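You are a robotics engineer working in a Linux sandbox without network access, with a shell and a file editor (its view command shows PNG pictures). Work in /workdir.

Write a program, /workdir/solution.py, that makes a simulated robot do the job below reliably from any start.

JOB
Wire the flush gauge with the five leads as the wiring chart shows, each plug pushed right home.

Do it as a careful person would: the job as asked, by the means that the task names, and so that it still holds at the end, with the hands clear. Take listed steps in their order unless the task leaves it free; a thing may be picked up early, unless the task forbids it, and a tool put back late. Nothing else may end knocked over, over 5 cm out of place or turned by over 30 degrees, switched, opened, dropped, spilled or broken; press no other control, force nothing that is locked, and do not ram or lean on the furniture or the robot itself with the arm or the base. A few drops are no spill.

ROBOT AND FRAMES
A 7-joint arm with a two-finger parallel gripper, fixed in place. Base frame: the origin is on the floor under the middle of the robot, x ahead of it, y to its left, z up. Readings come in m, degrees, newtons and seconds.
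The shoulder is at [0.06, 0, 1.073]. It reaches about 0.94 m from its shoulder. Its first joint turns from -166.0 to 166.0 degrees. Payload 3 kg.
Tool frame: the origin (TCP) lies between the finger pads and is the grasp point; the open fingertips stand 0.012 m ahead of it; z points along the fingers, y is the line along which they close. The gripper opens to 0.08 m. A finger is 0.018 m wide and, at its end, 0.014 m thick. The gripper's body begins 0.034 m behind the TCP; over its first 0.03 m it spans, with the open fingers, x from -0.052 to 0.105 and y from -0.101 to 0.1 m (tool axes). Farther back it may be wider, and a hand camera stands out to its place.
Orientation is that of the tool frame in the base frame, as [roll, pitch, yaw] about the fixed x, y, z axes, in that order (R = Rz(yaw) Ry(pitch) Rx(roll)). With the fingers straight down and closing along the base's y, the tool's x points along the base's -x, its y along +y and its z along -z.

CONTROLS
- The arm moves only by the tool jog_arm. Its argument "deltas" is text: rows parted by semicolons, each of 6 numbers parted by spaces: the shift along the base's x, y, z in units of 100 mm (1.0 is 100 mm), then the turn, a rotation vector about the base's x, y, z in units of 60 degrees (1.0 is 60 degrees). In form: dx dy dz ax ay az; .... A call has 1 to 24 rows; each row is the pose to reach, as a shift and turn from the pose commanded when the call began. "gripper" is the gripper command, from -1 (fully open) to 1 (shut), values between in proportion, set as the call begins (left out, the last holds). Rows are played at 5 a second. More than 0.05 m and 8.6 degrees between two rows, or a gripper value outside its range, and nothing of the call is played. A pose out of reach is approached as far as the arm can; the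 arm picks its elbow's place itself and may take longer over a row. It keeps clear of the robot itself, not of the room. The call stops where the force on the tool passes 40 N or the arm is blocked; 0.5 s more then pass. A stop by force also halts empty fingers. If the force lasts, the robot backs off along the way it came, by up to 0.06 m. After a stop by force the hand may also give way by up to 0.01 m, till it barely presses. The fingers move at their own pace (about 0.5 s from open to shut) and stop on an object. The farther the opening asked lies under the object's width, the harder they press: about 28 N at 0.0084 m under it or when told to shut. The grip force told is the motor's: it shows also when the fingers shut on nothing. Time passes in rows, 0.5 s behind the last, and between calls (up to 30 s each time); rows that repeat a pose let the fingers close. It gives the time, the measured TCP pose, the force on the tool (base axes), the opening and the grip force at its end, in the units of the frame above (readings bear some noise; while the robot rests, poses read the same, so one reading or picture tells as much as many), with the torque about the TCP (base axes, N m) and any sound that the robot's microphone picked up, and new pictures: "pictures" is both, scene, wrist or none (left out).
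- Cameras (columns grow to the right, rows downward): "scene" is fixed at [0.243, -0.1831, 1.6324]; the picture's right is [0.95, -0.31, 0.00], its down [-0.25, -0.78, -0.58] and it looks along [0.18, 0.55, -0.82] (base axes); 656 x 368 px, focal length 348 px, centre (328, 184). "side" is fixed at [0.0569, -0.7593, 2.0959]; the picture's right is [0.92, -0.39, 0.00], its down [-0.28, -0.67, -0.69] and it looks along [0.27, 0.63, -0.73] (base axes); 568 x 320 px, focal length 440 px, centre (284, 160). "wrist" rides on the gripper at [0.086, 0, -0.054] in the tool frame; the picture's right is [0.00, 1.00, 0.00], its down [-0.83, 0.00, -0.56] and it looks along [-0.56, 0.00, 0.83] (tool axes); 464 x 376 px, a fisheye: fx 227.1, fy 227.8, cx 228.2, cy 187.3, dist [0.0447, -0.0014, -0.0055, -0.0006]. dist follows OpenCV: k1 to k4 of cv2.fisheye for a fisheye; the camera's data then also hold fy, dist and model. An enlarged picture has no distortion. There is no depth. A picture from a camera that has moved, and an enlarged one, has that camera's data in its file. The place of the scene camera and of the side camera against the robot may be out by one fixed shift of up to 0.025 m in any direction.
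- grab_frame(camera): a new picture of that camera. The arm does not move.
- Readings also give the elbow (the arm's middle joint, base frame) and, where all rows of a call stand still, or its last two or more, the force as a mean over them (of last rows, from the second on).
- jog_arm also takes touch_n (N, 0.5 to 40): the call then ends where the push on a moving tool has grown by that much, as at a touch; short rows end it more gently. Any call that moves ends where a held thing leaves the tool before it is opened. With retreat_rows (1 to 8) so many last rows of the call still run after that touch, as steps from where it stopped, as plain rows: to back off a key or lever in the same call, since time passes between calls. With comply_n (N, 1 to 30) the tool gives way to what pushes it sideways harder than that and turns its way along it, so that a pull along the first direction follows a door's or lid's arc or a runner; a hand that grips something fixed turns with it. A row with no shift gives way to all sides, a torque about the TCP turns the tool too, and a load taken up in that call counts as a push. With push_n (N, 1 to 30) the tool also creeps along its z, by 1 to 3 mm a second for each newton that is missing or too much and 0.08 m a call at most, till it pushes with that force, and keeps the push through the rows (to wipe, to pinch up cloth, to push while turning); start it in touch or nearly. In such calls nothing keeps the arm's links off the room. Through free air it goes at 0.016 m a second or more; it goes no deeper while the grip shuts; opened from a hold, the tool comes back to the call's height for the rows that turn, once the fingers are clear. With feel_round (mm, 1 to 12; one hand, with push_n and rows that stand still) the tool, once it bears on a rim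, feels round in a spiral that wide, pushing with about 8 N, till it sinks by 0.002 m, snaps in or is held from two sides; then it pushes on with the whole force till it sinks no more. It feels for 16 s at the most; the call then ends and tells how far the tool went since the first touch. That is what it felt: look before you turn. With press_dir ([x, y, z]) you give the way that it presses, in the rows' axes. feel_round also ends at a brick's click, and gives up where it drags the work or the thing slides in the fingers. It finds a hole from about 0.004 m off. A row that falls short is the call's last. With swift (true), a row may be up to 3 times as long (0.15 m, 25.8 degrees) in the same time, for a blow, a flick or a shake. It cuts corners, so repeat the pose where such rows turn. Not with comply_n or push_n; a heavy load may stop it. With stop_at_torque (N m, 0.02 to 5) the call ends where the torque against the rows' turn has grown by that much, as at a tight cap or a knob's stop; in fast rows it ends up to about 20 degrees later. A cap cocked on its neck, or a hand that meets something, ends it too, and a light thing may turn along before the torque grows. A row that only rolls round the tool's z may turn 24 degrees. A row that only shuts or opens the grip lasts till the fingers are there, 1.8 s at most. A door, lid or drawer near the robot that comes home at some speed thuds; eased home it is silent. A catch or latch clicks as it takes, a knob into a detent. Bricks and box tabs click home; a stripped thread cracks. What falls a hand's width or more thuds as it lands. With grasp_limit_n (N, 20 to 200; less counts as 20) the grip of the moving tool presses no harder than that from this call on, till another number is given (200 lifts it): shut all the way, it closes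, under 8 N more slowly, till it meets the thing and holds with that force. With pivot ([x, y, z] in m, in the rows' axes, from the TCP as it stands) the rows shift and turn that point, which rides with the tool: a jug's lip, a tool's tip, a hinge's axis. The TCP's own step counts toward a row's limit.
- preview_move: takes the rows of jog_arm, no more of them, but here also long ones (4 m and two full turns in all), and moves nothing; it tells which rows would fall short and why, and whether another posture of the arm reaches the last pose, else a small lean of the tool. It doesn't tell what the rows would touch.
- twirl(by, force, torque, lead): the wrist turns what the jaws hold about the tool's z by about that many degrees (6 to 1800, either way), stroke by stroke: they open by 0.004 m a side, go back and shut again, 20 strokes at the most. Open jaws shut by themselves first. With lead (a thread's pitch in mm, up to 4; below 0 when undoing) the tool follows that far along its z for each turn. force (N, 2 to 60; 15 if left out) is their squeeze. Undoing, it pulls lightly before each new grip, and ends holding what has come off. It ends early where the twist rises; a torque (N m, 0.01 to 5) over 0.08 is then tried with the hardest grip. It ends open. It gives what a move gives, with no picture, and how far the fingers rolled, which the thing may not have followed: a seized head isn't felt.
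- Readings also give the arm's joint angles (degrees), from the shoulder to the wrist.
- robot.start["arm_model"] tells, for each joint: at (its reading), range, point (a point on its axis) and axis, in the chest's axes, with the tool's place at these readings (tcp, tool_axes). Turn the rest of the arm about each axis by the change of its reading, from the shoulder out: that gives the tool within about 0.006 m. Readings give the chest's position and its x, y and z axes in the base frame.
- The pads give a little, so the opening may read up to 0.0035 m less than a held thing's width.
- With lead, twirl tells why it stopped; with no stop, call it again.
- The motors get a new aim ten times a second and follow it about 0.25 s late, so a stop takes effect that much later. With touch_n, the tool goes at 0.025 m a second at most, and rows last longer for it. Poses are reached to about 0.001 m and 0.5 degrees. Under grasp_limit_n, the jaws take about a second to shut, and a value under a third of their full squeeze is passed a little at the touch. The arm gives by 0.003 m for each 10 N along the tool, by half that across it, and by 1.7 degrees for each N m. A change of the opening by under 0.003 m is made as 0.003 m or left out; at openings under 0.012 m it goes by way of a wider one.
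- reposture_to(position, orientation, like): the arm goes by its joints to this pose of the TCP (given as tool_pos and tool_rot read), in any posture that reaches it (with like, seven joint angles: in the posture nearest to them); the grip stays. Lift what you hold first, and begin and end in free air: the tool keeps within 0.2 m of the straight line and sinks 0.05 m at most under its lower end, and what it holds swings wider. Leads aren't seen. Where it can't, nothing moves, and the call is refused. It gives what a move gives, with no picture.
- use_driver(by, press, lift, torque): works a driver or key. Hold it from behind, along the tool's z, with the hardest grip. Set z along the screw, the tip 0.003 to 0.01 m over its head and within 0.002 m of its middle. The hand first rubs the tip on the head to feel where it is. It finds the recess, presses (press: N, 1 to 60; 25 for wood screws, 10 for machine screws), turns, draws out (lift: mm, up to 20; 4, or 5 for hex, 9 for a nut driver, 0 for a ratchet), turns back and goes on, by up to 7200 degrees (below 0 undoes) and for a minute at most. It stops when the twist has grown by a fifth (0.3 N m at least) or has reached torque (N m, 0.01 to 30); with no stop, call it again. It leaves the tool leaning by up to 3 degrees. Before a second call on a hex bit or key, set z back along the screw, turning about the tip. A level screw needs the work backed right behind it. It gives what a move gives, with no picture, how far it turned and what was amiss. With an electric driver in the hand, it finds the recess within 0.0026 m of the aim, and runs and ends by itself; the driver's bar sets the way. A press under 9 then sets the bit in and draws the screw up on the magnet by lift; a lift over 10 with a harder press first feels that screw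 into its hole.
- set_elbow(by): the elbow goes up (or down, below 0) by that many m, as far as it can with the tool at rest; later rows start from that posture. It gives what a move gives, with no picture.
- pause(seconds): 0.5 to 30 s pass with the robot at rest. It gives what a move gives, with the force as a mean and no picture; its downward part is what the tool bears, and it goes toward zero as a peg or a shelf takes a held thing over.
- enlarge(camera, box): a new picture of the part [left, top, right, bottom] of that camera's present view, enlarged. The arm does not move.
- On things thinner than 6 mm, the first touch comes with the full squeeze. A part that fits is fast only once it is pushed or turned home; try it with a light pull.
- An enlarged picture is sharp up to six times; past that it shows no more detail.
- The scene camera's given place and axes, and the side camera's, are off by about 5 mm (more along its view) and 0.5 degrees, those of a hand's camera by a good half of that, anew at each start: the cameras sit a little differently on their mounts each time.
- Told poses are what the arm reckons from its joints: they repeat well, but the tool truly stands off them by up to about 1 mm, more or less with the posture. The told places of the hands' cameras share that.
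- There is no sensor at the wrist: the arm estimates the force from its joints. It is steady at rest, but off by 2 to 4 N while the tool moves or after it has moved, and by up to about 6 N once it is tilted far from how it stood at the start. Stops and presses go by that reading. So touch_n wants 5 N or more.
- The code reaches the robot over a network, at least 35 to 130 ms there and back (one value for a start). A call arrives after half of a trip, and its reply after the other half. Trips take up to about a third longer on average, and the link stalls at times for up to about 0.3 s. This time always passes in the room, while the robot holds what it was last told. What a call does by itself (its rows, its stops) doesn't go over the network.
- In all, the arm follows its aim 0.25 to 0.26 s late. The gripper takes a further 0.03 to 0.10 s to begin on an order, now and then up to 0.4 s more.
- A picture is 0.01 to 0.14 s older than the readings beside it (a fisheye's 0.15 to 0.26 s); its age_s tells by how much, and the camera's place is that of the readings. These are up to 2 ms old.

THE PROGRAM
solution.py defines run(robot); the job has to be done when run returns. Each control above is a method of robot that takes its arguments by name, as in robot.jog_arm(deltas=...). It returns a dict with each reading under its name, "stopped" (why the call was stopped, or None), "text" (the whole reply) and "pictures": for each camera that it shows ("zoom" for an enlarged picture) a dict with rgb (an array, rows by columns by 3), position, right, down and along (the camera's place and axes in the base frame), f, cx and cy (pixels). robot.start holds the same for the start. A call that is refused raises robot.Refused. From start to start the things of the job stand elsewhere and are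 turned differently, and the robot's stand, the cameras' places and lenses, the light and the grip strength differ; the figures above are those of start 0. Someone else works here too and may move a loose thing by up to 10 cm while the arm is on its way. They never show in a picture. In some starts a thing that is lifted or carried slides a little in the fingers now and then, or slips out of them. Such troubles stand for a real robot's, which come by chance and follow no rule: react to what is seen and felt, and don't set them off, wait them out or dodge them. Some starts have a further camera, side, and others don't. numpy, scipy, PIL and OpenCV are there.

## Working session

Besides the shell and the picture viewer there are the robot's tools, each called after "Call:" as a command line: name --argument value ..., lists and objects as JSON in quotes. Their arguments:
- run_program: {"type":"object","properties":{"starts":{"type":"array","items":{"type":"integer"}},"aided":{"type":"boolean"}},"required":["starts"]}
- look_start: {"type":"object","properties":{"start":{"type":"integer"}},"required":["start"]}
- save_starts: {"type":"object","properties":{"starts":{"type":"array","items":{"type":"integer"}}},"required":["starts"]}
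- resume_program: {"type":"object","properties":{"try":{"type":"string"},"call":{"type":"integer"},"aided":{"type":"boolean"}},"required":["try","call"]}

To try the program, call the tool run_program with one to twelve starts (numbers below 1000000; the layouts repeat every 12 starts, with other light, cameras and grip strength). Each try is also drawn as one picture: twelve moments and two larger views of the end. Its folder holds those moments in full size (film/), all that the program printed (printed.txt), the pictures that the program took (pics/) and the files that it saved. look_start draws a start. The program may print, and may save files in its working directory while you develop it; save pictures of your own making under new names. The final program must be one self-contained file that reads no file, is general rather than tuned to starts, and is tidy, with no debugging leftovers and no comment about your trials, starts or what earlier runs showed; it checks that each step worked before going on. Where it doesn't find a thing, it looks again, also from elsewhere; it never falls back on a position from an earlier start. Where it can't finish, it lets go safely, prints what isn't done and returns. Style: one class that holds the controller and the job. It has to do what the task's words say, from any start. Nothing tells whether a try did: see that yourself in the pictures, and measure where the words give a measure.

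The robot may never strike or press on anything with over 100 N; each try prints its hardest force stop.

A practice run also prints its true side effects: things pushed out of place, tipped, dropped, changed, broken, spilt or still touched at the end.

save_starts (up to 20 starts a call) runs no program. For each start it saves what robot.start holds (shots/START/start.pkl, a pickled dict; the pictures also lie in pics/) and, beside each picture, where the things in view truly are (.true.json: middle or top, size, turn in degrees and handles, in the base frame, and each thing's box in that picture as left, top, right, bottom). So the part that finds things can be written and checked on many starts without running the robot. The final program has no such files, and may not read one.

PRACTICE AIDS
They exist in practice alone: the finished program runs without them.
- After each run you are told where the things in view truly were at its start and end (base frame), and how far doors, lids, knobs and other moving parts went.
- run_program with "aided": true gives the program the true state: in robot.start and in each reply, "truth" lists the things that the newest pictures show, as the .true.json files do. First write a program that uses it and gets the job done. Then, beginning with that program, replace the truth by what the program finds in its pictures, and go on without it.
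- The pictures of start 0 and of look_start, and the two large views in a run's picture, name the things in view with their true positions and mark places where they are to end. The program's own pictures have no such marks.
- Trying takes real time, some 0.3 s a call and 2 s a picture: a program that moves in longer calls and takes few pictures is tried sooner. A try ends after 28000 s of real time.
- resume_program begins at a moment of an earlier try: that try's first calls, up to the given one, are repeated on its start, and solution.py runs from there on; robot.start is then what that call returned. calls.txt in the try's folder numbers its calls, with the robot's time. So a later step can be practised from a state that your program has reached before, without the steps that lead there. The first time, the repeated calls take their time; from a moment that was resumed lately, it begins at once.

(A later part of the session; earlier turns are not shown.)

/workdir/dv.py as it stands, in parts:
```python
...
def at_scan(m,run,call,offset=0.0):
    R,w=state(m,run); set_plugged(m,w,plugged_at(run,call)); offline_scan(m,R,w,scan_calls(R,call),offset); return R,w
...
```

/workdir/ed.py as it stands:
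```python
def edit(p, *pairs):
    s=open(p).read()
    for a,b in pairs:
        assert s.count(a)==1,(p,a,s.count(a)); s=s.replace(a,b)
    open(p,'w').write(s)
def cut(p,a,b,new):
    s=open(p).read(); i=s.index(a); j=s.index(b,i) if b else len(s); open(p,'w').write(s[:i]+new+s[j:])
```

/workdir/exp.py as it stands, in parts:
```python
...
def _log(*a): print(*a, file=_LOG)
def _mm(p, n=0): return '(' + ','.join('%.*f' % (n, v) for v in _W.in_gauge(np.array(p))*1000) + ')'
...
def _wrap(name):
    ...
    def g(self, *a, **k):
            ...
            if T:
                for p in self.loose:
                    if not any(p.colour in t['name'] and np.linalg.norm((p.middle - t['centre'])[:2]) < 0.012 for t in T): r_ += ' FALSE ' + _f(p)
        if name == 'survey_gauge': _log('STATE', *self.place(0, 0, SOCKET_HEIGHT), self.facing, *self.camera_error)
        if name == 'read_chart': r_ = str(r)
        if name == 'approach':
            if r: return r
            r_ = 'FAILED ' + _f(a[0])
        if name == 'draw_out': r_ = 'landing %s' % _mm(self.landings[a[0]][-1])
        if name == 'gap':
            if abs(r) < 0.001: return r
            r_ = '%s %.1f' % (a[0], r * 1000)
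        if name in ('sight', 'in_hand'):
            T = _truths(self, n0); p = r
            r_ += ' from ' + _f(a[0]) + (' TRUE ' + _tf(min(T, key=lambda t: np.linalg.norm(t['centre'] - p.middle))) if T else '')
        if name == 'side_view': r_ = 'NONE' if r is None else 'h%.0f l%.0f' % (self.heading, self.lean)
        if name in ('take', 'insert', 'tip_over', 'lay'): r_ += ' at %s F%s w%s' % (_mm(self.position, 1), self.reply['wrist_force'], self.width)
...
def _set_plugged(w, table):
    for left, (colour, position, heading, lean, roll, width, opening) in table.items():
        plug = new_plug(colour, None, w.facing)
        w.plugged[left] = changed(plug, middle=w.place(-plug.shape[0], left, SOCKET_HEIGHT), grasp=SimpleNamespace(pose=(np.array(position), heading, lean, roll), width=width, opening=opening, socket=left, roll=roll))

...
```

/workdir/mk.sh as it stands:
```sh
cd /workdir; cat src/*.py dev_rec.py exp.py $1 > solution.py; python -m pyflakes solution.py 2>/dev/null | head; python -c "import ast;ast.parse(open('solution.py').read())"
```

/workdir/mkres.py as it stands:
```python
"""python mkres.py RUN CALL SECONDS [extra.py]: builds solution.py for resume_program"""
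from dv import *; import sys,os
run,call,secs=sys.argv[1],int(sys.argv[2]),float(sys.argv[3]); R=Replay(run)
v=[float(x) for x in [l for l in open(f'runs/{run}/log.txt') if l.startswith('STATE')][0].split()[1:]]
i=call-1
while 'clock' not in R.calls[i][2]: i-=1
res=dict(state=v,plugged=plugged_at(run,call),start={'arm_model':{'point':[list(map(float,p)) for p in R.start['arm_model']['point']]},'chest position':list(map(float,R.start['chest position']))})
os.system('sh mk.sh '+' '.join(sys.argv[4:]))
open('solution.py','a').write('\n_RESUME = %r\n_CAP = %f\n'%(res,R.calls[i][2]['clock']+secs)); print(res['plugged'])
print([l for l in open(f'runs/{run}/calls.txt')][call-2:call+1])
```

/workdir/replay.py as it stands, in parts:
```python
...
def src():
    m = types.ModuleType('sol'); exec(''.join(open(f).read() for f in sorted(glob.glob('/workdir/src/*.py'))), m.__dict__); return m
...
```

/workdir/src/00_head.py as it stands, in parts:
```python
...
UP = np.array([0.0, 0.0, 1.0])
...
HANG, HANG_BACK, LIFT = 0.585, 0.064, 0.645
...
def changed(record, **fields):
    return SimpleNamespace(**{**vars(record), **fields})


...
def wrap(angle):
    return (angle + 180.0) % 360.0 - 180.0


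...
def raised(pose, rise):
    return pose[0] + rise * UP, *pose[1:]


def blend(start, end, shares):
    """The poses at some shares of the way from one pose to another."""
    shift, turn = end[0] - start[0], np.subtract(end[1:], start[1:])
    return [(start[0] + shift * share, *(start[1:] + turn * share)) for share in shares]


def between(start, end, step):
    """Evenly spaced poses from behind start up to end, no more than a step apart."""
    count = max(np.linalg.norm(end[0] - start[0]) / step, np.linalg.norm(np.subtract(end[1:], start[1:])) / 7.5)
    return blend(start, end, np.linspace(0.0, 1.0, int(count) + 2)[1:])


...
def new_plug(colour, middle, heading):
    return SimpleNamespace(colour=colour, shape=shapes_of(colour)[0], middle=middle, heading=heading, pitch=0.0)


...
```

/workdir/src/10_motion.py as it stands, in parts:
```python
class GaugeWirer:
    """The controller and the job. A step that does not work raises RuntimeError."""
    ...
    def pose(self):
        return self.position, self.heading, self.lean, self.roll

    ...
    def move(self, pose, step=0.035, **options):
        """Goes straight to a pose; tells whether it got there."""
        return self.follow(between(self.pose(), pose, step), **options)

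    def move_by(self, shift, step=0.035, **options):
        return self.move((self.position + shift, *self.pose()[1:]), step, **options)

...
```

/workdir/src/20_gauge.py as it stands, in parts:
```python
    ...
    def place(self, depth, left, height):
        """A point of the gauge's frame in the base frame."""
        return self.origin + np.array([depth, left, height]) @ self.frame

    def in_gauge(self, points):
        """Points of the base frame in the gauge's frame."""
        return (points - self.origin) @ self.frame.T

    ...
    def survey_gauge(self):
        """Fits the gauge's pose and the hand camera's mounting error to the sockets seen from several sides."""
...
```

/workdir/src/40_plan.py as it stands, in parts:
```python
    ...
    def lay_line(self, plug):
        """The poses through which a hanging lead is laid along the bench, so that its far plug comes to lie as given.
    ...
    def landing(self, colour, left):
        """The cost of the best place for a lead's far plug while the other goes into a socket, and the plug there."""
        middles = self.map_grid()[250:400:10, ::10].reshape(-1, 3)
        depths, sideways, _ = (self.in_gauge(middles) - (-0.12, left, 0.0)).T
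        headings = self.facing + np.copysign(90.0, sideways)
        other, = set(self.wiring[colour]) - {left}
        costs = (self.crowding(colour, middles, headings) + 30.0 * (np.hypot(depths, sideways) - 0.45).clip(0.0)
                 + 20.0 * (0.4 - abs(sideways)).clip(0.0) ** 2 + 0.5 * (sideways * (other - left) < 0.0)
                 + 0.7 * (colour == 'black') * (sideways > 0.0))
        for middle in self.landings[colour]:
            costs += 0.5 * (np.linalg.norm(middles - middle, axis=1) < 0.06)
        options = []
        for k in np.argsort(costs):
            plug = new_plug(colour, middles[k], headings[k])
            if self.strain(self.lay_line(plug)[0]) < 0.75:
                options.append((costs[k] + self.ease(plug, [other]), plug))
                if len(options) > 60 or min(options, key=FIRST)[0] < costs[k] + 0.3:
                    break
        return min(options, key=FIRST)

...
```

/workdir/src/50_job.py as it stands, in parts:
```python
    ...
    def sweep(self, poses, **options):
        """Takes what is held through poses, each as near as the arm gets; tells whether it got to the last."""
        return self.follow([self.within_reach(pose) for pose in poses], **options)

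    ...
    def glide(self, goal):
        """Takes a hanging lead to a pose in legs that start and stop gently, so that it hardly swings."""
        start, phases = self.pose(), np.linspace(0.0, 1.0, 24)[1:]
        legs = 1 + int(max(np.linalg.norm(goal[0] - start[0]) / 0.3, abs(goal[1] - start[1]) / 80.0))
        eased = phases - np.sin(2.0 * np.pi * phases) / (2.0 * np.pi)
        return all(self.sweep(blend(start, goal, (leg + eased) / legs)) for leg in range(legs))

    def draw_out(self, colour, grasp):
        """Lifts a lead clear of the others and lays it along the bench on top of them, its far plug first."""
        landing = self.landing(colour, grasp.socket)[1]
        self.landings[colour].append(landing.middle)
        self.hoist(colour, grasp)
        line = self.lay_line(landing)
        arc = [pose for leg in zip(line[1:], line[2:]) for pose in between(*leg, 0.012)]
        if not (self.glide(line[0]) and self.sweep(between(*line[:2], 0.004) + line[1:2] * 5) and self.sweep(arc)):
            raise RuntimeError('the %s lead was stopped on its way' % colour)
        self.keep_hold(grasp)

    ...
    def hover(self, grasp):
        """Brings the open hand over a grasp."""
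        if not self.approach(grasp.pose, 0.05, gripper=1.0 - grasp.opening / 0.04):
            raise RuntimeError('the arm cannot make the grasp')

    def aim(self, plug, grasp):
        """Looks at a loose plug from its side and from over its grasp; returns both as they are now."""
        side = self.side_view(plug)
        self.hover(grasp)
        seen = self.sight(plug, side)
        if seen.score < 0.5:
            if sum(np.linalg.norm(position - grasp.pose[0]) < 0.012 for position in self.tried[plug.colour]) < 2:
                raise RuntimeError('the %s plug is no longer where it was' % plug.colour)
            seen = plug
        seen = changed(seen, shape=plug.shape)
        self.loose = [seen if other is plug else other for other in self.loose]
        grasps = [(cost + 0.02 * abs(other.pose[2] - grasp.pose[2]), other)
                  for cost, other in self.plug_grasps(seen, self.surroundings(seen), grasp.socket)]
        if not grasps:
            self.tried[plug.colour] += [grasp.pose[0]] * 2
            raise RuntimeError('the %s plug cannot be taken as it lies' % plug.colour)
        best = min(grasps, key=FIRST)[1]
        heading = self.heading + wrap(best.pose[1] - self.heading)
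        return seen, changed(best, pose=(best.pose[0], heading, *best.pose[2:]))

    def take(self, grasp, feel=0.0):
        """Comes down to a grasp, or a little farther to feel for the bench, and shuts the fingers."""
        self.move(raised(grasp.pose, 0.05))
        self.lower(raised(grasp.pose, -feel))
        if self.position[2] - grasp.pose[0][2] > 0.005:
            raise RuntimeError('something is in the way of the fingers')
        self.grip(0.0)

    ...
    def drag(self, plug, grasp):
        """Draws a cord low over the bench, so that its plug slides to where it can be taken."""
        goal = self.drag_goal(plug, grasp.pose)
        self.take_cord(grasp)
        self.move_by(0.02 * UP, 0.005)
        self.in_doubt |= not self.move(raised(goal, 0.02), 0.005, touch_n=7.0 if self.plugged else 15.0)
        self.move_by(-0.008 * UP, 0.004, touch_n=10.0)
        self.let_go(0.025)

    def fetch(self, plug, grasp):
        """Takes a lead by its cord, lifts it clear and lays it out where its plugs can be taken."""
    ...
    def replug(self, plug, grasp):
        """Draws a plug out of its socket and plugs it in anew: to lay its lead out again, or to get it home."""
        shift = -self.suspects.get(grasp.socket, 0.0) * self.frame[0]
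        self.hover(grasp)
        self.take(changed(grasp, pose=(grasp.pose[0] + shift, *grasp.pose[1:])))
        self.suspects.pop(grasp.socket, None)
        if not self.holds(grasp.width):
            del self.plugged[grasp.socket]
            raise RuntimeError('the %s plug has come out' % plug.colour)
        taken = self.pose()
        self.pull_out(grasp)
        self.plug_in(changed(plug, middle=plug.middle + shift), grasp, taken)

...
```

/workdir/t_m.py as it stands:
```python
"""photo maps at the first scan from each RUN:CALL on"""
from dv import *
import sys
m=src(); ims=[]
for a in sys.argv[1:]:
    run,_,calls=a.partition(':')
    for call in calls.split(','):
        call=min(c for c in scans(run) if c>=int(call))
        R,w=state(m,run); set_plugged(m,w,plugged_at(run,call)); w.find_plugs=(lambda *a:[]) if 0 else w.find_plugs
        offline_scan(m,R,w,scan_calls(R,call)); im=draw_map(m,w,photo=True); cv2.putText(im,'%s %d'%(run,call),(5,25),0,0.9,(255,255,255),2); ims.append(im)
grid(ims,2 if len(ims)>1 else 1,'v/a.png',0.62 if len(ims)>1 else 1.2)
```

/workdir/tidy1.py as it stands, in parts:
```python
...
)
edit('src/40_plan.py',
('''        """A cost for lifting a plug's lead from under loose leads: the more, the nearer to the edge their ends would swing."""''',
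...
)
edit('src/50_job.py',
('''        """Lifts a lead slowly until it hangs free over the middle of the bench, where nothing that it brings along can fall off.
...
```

Call:
resume_program --try "041_start310" --call 528 --aided true

```text
start 310: the program ran to its end; ended at 1303 s after 32 calls; force stops 0; side effects: fg green lead a is still touched; picture: runs/043_start310/film.png
truly, at the start (base frame, m): red lead middle [0.252, 0.394, 0.743]; red plug middle [0.259, 0.69, 0.747], turned -1.0 degrees; red plug middle [0.246, 0.098, 0.747], turned 179.0 degrees; yellow lead middle [0.452, 0.502, 0.748]; yellow plug middle [0.371, 0.781, 0.747], turned -177.0 degrees; yellow plug middle [0.525, 0.225, 0.747], turned -2.0 degrees; green lead middle [0.448, 0.197, 0.743]; green plug middle [0.481, 0.484, 0.747], turned -23.0 degrees; green plug middle [0.439, -0.098, 0.747], turned 175.0 degrees; blue lead middle [0.47, 0.34, 0.743]; blue plug middle [0.525, 0.629, 0.747], turned -6.0 degrees; blue plug middle [0.43, 0.049, 0.747], turned 178.0 degrees; black lead middle [0.532, 0.408, 0.743]; black plug middle [0.537, 0.704, 0.746], turned 1.0 degrees; black plug middle [0.525, 0.113, 0.746], turned 179.0 degrees
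truly, at the end (base frame, m): red lead middle [0.399, 0.529, 0.758]; red plug middle [0.536, 0.66, 0.785], turned -88.0 degrees; red plug middle [0.537, 0.39, 0.785], turned -91.0 degrees; yellow lead middle [0.388, 0.501, 0.756]; yellow plug middle [0.537, 0.55, 0.785], turned -90.0 degrees; yellow plug middle [0.537, 0.44, 0.785], turned -92.0 degrees; green lead middle [0.335, 0.157, 0.82]; green plug middle [0.395, 0.31, 1.004], turned -172.0 degrees; green plug middle [0.209, 0.101, 0.656], turned -100.0 degrees; blue lead middle [0.4, 0.181, 0.756]; blue plug middle [0.537, 0.34, 0.785], turned -90.0 degrees; blue plug middle [0.537, 0.04, 0.785], turned -90.0 degrees; black lead middle [0.401, 0.094, 0.755]; black plug middle [0.536, -0.06, 0.785], turned -90.0 degrees; black plug middle [0.536, 0.24, 0.785], turned -90.0 degrees
Not done: the green lead has 0 of its 2 plugs in.
```

```bash
cd /workdir; grep "^X" runs/043_start310/log.txt; ls runs/043_start310/pics | head -40
```

```text
X aim -0.16 -0.49 (-160,-471,645) l(-146,-518,388) p(-150,-512,102)y41 t14
X down (-161,-471,580) l(-152,-525,323) p(-162,-527,37)y40 t14
X  (-160,-425,574) l(-152,-472,316) p(-163,-466,30)y40 t15
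X  (-160,-384,564) l(-145,-445,309) p(-156,-461,28)y54 t21
X  (-159,-344,553) l(-139,-418,300) p(-153,-457,27)y54 t29
X  (-159,-306,538) l(-139,-396,291) p(-153,-457,27)y54 t29
X  (-160,-270,520) l(-135,-337,269) p(-151,-405,18)y111 t58
X  (-160,-234,502) l(-136,-319,255) p(-159,-407,18)y80 t58
X  (-159,-200,479) l(-204,-285,235) p(-332,-329,11)y64 t68
X  (-159,-167,453) l(-239,-244,213) p(-340,-256,-50)y-44 t14
X  (-159,-137,428) l(-242,-223,191) p(-333,-243,-71)y-57 t12
X  (-160,-107,399) l(-240,-207,168) p(-338,-238,-84)y-66 t10
X  (-159,-81,368) l(-232,-198,146) p(-342,-239,-83)y-85 t9
X  (-159,-59,334) l(-227,-190,122) p(-345,-239,-82)y-100 t7
X  (-159,-47,291) l(-220,-186,94) p(-345,-239,-82)y-100 t7
X  (-159,-40,271) l(-219,-183,82) p(-345,-239,-82)y-100 t7
587_wrist.json
587_wrist.png
588_scene.json
588_scene.png
590_scene.json
590_scene.png
592_scene.json
592_scene.png
594_scene.json
594_scene.png
596_scene.json
596_scene.png
598_scene.json
598_scene.png
600_scene.json
600_scene.png
602_scene.json
602_scene.png
604_scene.json
604_scene.png
606_scene.json
606_scene.png
608_scene.json
608_scene.png
610_scene.json
610_scene.png
612_scene.json
612_scene.png
614_scene.json
614_scene.png
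616_scene.json
616_scene.png
618_scene.json
618_scene.png
```

```bash
cd /workdir; python - <<'EOF'
import cv2,numpy as np
a=[cv2.resize(cv2.imread('/workdir/runs/043_start310/pics/%d_scene.png'%n)[130:368,250:520],None,fx=1.9,fy=1.9,interpolation=cv2.INTER_CUBIC) for n in (590,596,598,600,602,604)]
cv2.imwrite('/workdir/v/a.png',np.vstack([np.hstack(a[:3]),np.hstack(a[3:])]))
EOF
```

```text
(no output)
```

View /workdir/v/a.png

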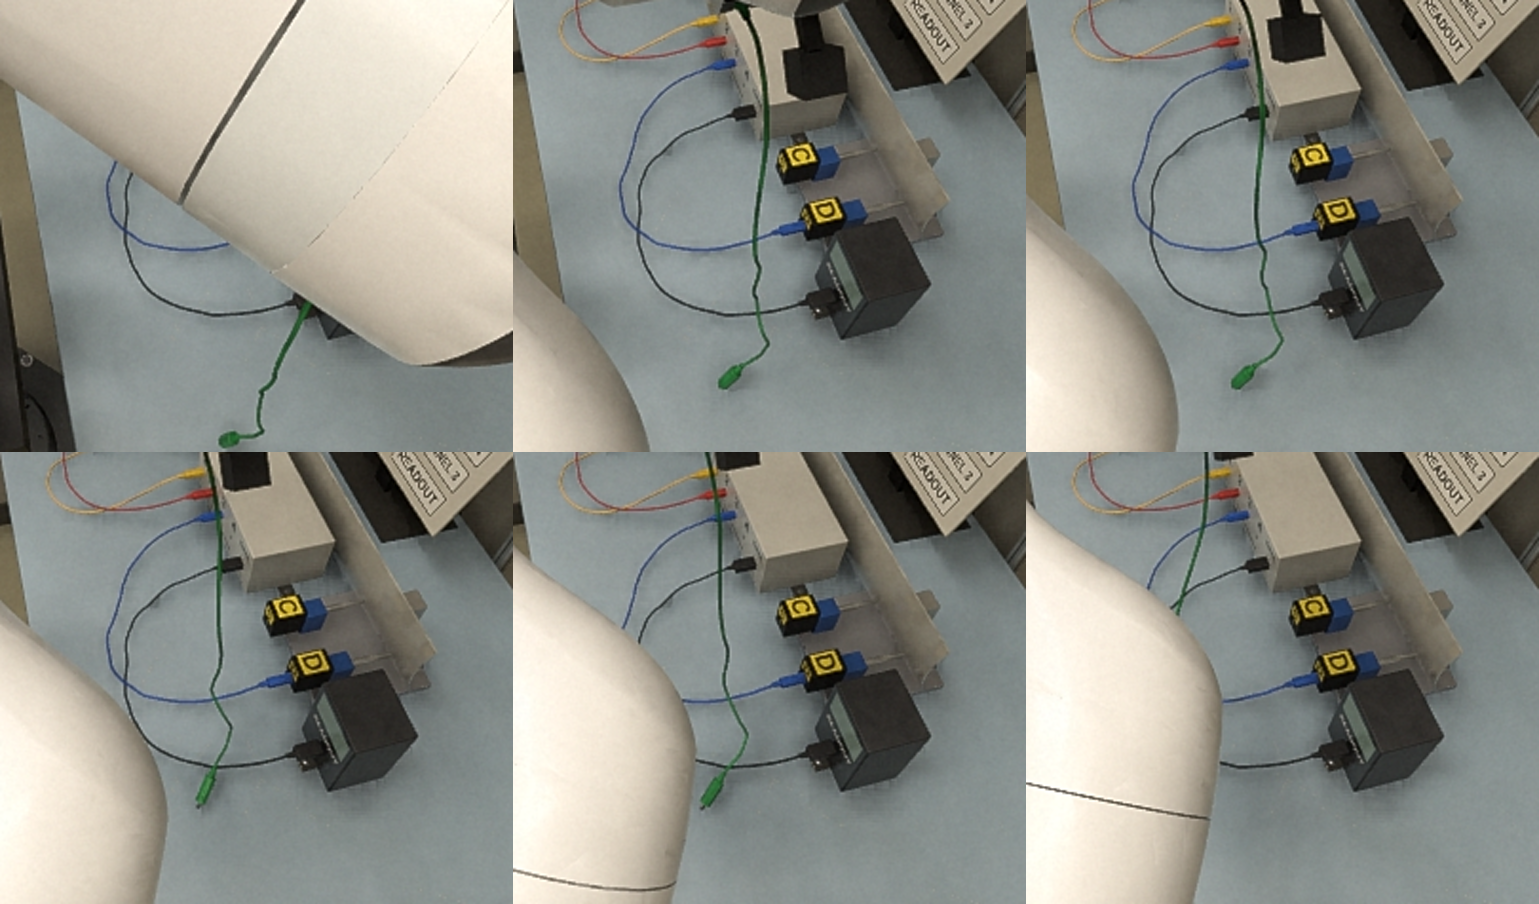

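```bash
cd /workdir; python t_m.py 041_start300:205,464,491,565,602,678,768,805
```

```text
(no output)
```

View /workdir/v/a.png

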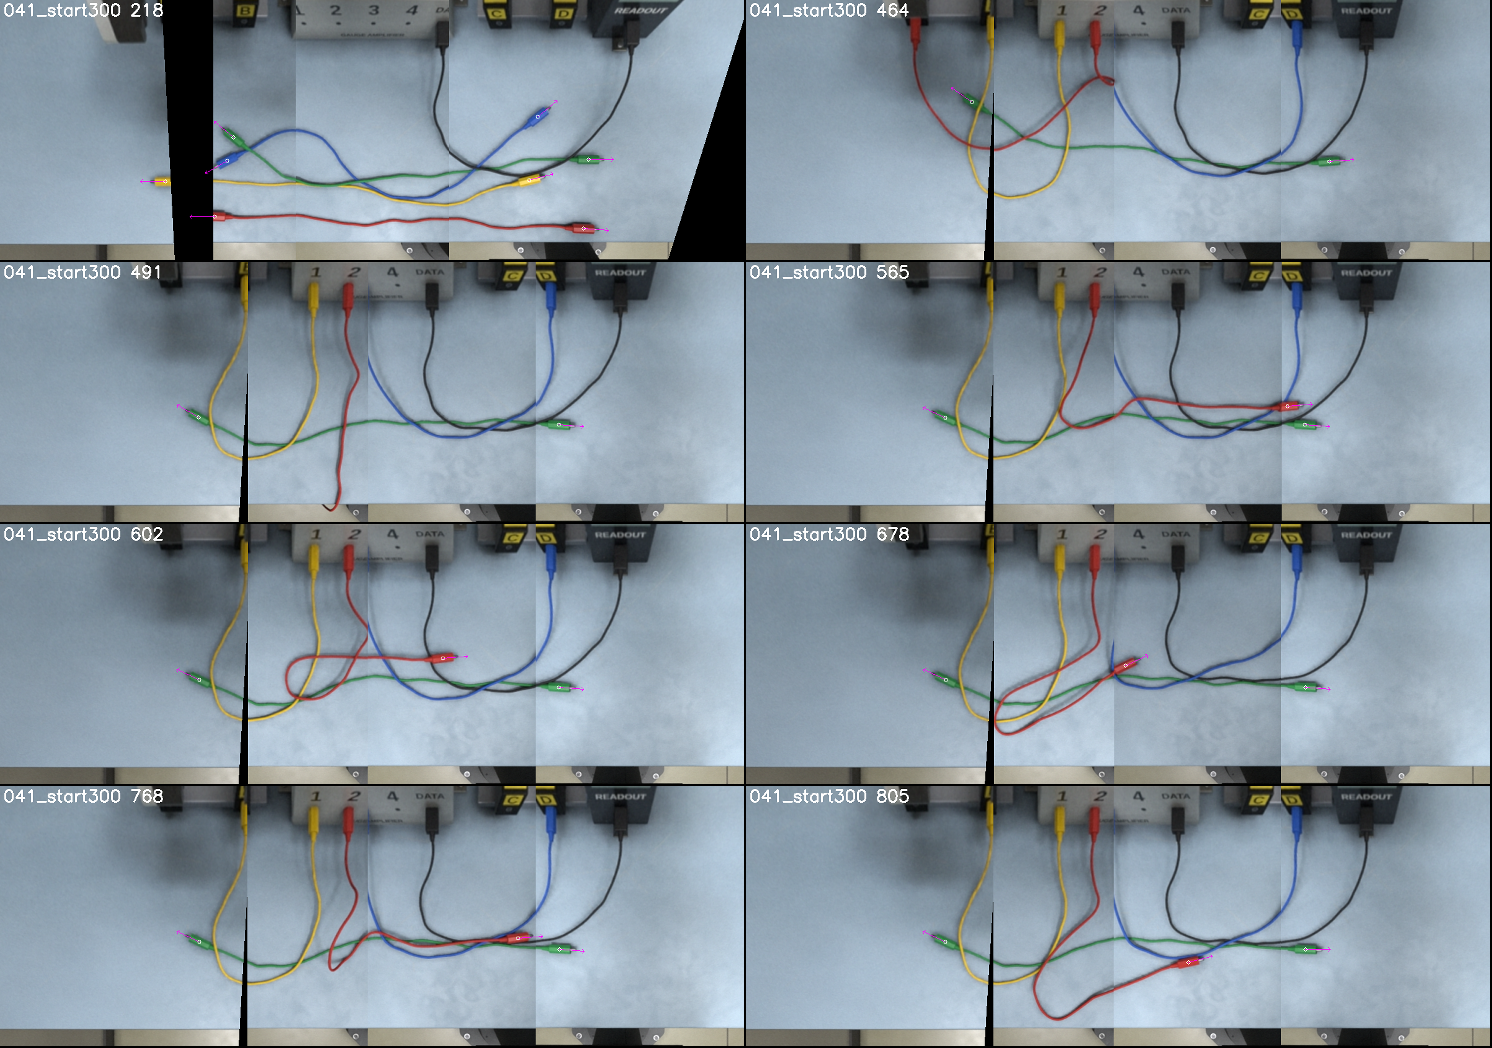

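```bash
cd /workdir; cat > x_lay2.py <<'EOF'
def _x_tell(self, tag='', colour='green'):
    r=self.robot.grab_frame(camera='scene'); T=r['truth']
    _log('X',tag,_mm(self.position),' '.join(t['name'].split()[1][0]+_mm(t['centre'])+('y%.0f t%.0f'%(t['yaw'],t['tilt']) if 'plug' in t['name'] else '') for t in T if t['name'].startswith(colour) and np.linalg.norm(t['centre']-self.position)>0.03))
def _x_work(self):
    global _W, HANG; _W = self
    self.survey_gauge()
    for slack in (0.03,0.015,0.045,0.0):
      for k,(d,l,h) in enumerate(((-0.16,-0.49,-90),(-0.13,-0.3,-90),(-0.16,0.4,90),(-0.2,-0.2,-90))):
        HANG=0.585-slack
        line=self.lay_line(new_plug('green',self.place(d,l,0.007),float(h)))
        self.glide(line[0]); _x_tell(self,'slack %s aim %s %s'%(slack,d,l))
        self.sweep(between(*line[:2], 0.004) + line[1:2] * 5)
        arc = [pose for leg in zip(line[1:], line[2:]) for pose in between(*leg, 0.012)]
        self.sweep(arc); _x_tell(self,'      end')
        self.move((self.place(-0.16,self.in_gauge(self.position)[1],LIFT),*self.pose()[1:]),0.012)
GaugeWirer.work=_x_work
GaugeWirer.let_go=lambda *a,**k: None
EOF
python mkres.py 041_start310 528 2000 x_lay2.py | tail -1
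```

```text
['527 1266.8 s jog_arm\n', '528 1272.2 s jog_arm\n', '529 1277.5 s jog_arm\n']
```

Call:
resume_program --try "041_start310" --call 528 --aided true

```text
start 310: the program ran to its end; ended at 1850 s after 166 calls; force stops 0; side effects: fg green lead a is still touched; fg green lead b does not stay where it was left; picture: runs/044_start310/film.png
truly, at the start (base frame, m): red lead middle [0.252, 0.394, 0.743]; red plug middle [0.259, 0.69, 0.747], turned -1.0 degrees; red plug middle [0.246, 0.098, 0.747], turned 179.0 degrees; yellow lead middle [0.452, 0.502, 0.748]; yellow plug middle [0.371, 0.781, 0.747], turned -177.0 degrees; yellow plug middle [0.525, 0.225, 0.747], turned -2.0 degrees; green lead middle [0.448, 0.197, 0.743]; green plug middle [0.481, 0.484, 0.747], turned -23.0 degrees; green plug middle [0.439, -0.098, 0.747], turned 175.0 degrees; blue lead middle [0.47, 0.34, 0.743]; blue plug middle [0.525, 0.629, 0.747], turned -6.0 degrees; blue plug middle [0.43, 0.049, 0.747], turned 178.0 degrees; black lead middle [0.532, 0.408, 0.743]; black plug middle [0.537, 0.704, 0.746], turned 1.0 degrees; black plug middle [0.525, 0.113, 0.746], turned 179.0 degrees
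truly, at the end (base frame, m): red lead middle [0.398, 0.537, 0.759]; red plug middle [0.536, 0.66, 0.785], turned -87.0 degrees; red plug middle [0.537, 0.39, 0.785], turned -91.0 degrees; yellow lead middle [0.387, 0.503, 0.757]; yellow plug middle [0.537, 0.55, 0.785], turned -90.0 degrees; yellow plug middle [0.537, 0.44, 0.785], turned -91.0 degrees; green lead middle [0.399, 0.556, 1.075]; green plug middle [0.388, 0.601, 1.353], turned -145.0 degrees; green plug middle [0.394, 0.557, 0.787], turned 37.0 degrees; blue lead middle [0.401, 0.2, 0.756]; blue plug middle [0.537, 0.34, 0.785], turned -90.0 degrees; blue plug middle [0.537, 0.04, 0.785], turned -90.0 degrees; black lead middle [0.402, 0.096, 0.755]; black plug middle [0.536, -0.06, 0.785], turned -90.0 degrees; black plug middle [0.536, 0.24, 0.785], turned -90.0 degrees
Not done: the green lead has 0 of its 2 plugs in.
```

```bash
cd /workdir; grep "^X\|!" runs/044_start310/log.txt | cut -c1-200
```

```text
X slack 0.03 aim -0.16 -0.49 (-160,-471,645) l(-153,-526,388) p(-165,-528,102)y39 t14
X       end (-160,-41,270) l(-135,-210,92) p(-225,-417,11)y-5 t86
X slack 0.03 aim -0.13 -0.3 (-129,-280,645) l(-127,-337,388) p(-147,-344,102)y39 t15
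X       end (-130,149,270) l(-102,-71,108) p(-114,-307,16)y3 t68
   ! #20 (-157.5,146.9,623.3) h89 l15 F[0.5, 1.4, -1.0] w0.014   OUT OF REACH
   ! #21 (-158.0,149.4,623.4) h88 l15 F[0.8, 0.4, -1.6] w0.014   OUT OF REACH
X slack 0.03 aim -0.16 0.4 (-158,149,623) l(-148,89,367) p(-154,79,80)y38 t12
   ! #23 (-142.2,124.8,634.3) h23 l15 F[-1.1, 1.3, 1.0] w0.014   OUT OF REACH
   ! #24 (-141.3,124.6,634.3) h22 l15 F[-0.6, 1.4, 1.3] w0.014   OUT OF REACH
X       end (-141,125,634) l(-188,104,377) p(-195,121,91)y-28 t16
X slack 0.03 aim -0.2 -0.2 (-200,-181,645) l(-192,-235,388) p(-203,-236,101)y41 t14
X       end (-199,249,271) l(-178,29,108) p(-195,-212,16)y71 t68
   ! #37 (-162.5,247.5,620.5) h90 l14 F[0.0, 0.2, 0.4] w0.014   OUT OF REACH
X slack 0.015 aim -0.16 -0.49 (-160,-471,645) l(-151,-502,381) p(-161,-477,96)y40 t17
X       end (-159,-41,270) l(-220,-185,76) p(-344,-248,-82)y-119 t4
X slack 0.015 aim -0.13 -0.3 (-130,-281,645) l(-121,-329,377) p(-130,-333,89)y40 t13
X       end (-130,149,270) l(-114,-46,92) p(-132,-279,14)y-27 t74
X slack 0.015 aim -0.16 0.4 (-132,104,645) l(-177,126,377) p(-175,139,89)y-82 t13
X       end (-107,-20,270) l(-215,53,89) p(-138,206,10)y-88 t90
X slack 0.015 aim -0.2 -0.2 (-199,-182,644) l(-195,-234,373) p(-208,-250,86)y39 t12
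X       end (-199,249,270) l(-183,38,97) p(-199,-210,17)y61 t66
   ! #81 (-163.1,249.2,616.0) h90 l14 F[0.1, -0.6, -1.1] w0.0136   OUT OF REACH
X slack 0.045 aim -0.16 -0.49 (-160,-471,645) l(-157,-525,372) p(-173,-545,85)y39 t13
X       end (-159,-41,270) l(-281,-139,47) p(-356,-161,-214)y-47 t13
X slack 0.045 aim -0.13 -0.3 (-130,-281,644) l(-121,-318,369) p(-127,-319,81)y40 t13
X       end (-129,149,270) l(-138,-58,90) p(-187,-307,10)y-39 t90
X slack 0.045 aim -0.16 0.4 (-131,102,644) l(-168,118,366) p(-164,127,78)y-82 t13
X       end (-107,-20,270) l(-172,65,79) p(-48,190,10)y72 t90
X slack 0.045 aim -0.2 -0.2 (-200,-181,645) l(-192,-205,366) p(-198,-192,78)y39 t14
X       end (-199,248,270) l(-171,44,89) p(-189,-204,16)y-40 t91
   ! #125 (-163.0,248.1,617.6) h90 l14 F[-1.3, 0.0, 0.0] w0.0136   OUT OF REACH
X slack 0.0 aim -0.16 -0.49 (-160,-471,645) l(-154,-505,366) p(-164,-506,78)y39 t13
X       end (-160,-41,270) l(-284,-112,38) p(-355,-121,-227)y-51 t13
X slack 0.0 aim -0.13 -0.3 (-130,-281,645) l(-119,-314,366) p(-122,-314,78)y39 t12
X       end (-130,149,270) l(-116,-42,86) p(-135,-284,14)y-24 t76
X slack 0.0 aim -0.16 0.4 (-131,103,645) l(-166,115,366) p(-163,121,77)y-81 t13
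X       end (-107,-20,270) l(-176,48,78) p(-64,190,10)y-92 t90
X slack 0.0 aim -0.2 -0.2 (-200,-181,645) l(-185,-204,366) p(-183,-190,78)y39 t13
X       end (-200,249,271) l(-192,91,79) p(-173,-146,10)y-30 t90
   ! #165 (-162.7,248.3,618.7) h90 l14 F[0.1, -0.9, -0.9] w0.0136   OUT OF REACH
```

```bash
cd /workdir; python - <<'EOF'
from ed import *
edit('src/40_plan.py',
('''        for middle in self.landings[colour]:
            costs += 0.5 * (np.linalg.norm(middles - middle, axis=1) < 0.06)
''','''        for middle, weight in self.landings[colour]:
            costs += weight * np.exp(-(np.linalg.norm(middles - middle, axis=1) / 0.12) ** 2)
'''))
edit('src/50_job.py',
("        self.landings[colour].append(landing.middle)\n","        self.landings[colour].append([landing.middle, 0.3])\n"),
('''        self.move_by(0.02 * UP, 0.005)
        self.in_doubt |= not self.move(raised(goal, 0.02), 0.005, touch_n=7.0 if self.plugged else 15.0)
''','''        self.move_by(0.02 * UP, 0.005)
        start = self.pose()
        if not self.move(raised(goal, 0.02), 0.005, touch_n=7.0 if self.plugged else 15.0):
            self.in_doubt = True
            self.move(*blend(self.pose(), start, [0.4]), 0.005)
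'''),
('''        self.hover(grasp)
        self.take(changed(grasp, pose=(grasp.pose[0] + shift, *grasp.pose[1:])))
''','''        if grasp.socket not in self.suspects:
            self.landings[plug.colour][-1][1] = 3.0
        self.hover(grasp)
        self.take(changed(grasp, pose=(grasp.pose[0] + shift, *grasp.pose[1:])))
'''))
edit('exp.py',("_mm(self.landings[a[0]][-1])","_mm(self.landings[a[0]][-1][0])"))
EOF
cat > t_land.py <<'EOF'
from dv import *
m=src()
for run,call,colour,left in (('041_start310',540,'green',-0.05),('041_start300',521,'red',0.05)):
    R,w=at_scan(m,run,call); del w.plugged[left]
    for k in range(5):
        c,p=w.landing(colour,left); print(run,round(c,2),(w.in_gauge(p.middle)*1000).round(),m.wrap(p.heading).round()); w.landings[colour].append([p.middle,3.0])
EOF
python t_land.py; grep -h "draw_out landing" -B0 runs/041_*/log.txt | awk '{print $NF}' | sort | uniq -c | sort -rn | head -20
```

```text
041_start310 0.04 [-160. -490.    7.] -90.0
041_start310 1.41 [-140. -210.    7.] -90.0
041_start310 2.78 [-150. -360.    7.] -90.0
041_start310 2.85 [-220.   80.    7.] 90.0
041_start310 3.61 [-130. -500.    7.] -90.0
041_start300 2.71 [-140. -300.    7.] -90.0
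041_start300 4.2 [-140. -160.    7.] -90.0
041_start300 5.79 [-140. -440.    7.] -90.0
041_start300 5.23 [-230.  -30.    7.] -90.0
041_start300 6.59 [-270.   80.    7.] 90.0
     68 --
      6 (-210,-490,7)
      4 (-220,-10,7)
      4 (-210,-540,7)
      3 (-220,20,7)
      3 (-200,-440,7)
      3 (-190,-490,7)
      3 (-190,-440,7)
      3 (-160,-490,7)
      3 (-140,-180,7)
      3 (-130,-180,7)
      2 (-180,-540,7)
      2 (-140,-200,7)
      2 (-140,-160,7)
      2 (-130,-550,7)
      2 (-130,-540,7)
      1 (-220,10,7)
      1 (-220,-70,7)
      1 (-220,-530,7)
      1 (-220,-490,7)
```

```bash
cd /workdir; python - <<'EOF'
from ed import *
edit('src/50_job.py',
("        self.landings[colour].append([landing.middle, 0.3])\n","        self.landings[colour].append((landing.middle, 0.3))\n"),
('''        """Draws a plug out of its socket and plugs it in anew: to lay its lead out again, or to get it home."""
        shift = -self.suspects.get(grasp.socket, 0.0) * self.frame[0]
        if grasp.socket not in self.suspects:
            self.landings[plug.colour][-1][1] = 3.0
''','''        """Draws a plug out of its socket and plugs it in anew: to get it home, or to lay its lead out elsewhere."""
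        shift, landings = -self.suspects.get(grasp.socket, 0.0) * self.frame[0], self.landings[plug.colour]
        if grasp.socket not in self.suspects:
            landings.append((landings[-1][0], 3.0))
'''))
edit('src/40_plan.py',
('''        """The cost of the best place for a lead's far plug while the other goes into a socket, and the plug there."""
''','''        """The cost of the best place for a lead's far plug while the other goes into a socket, and the plug there.

        Each place where it was laid before adds a cost, a high one where it could not be taken afterwards.
        """
'''))
edit('exp.py',("        plug = new_plug(colour, None, w.facing)\n","        plug = new_plug(colour, None, w.facing); w.landings[colour].append((w.place(-0.16, 0.0, 0.0), 0.0))\n"))
EOF
sh mk.sh; awk 'length>120 {print FILENAME":"FNR": "$0}' src/*.py
```

```text
(no output)
```

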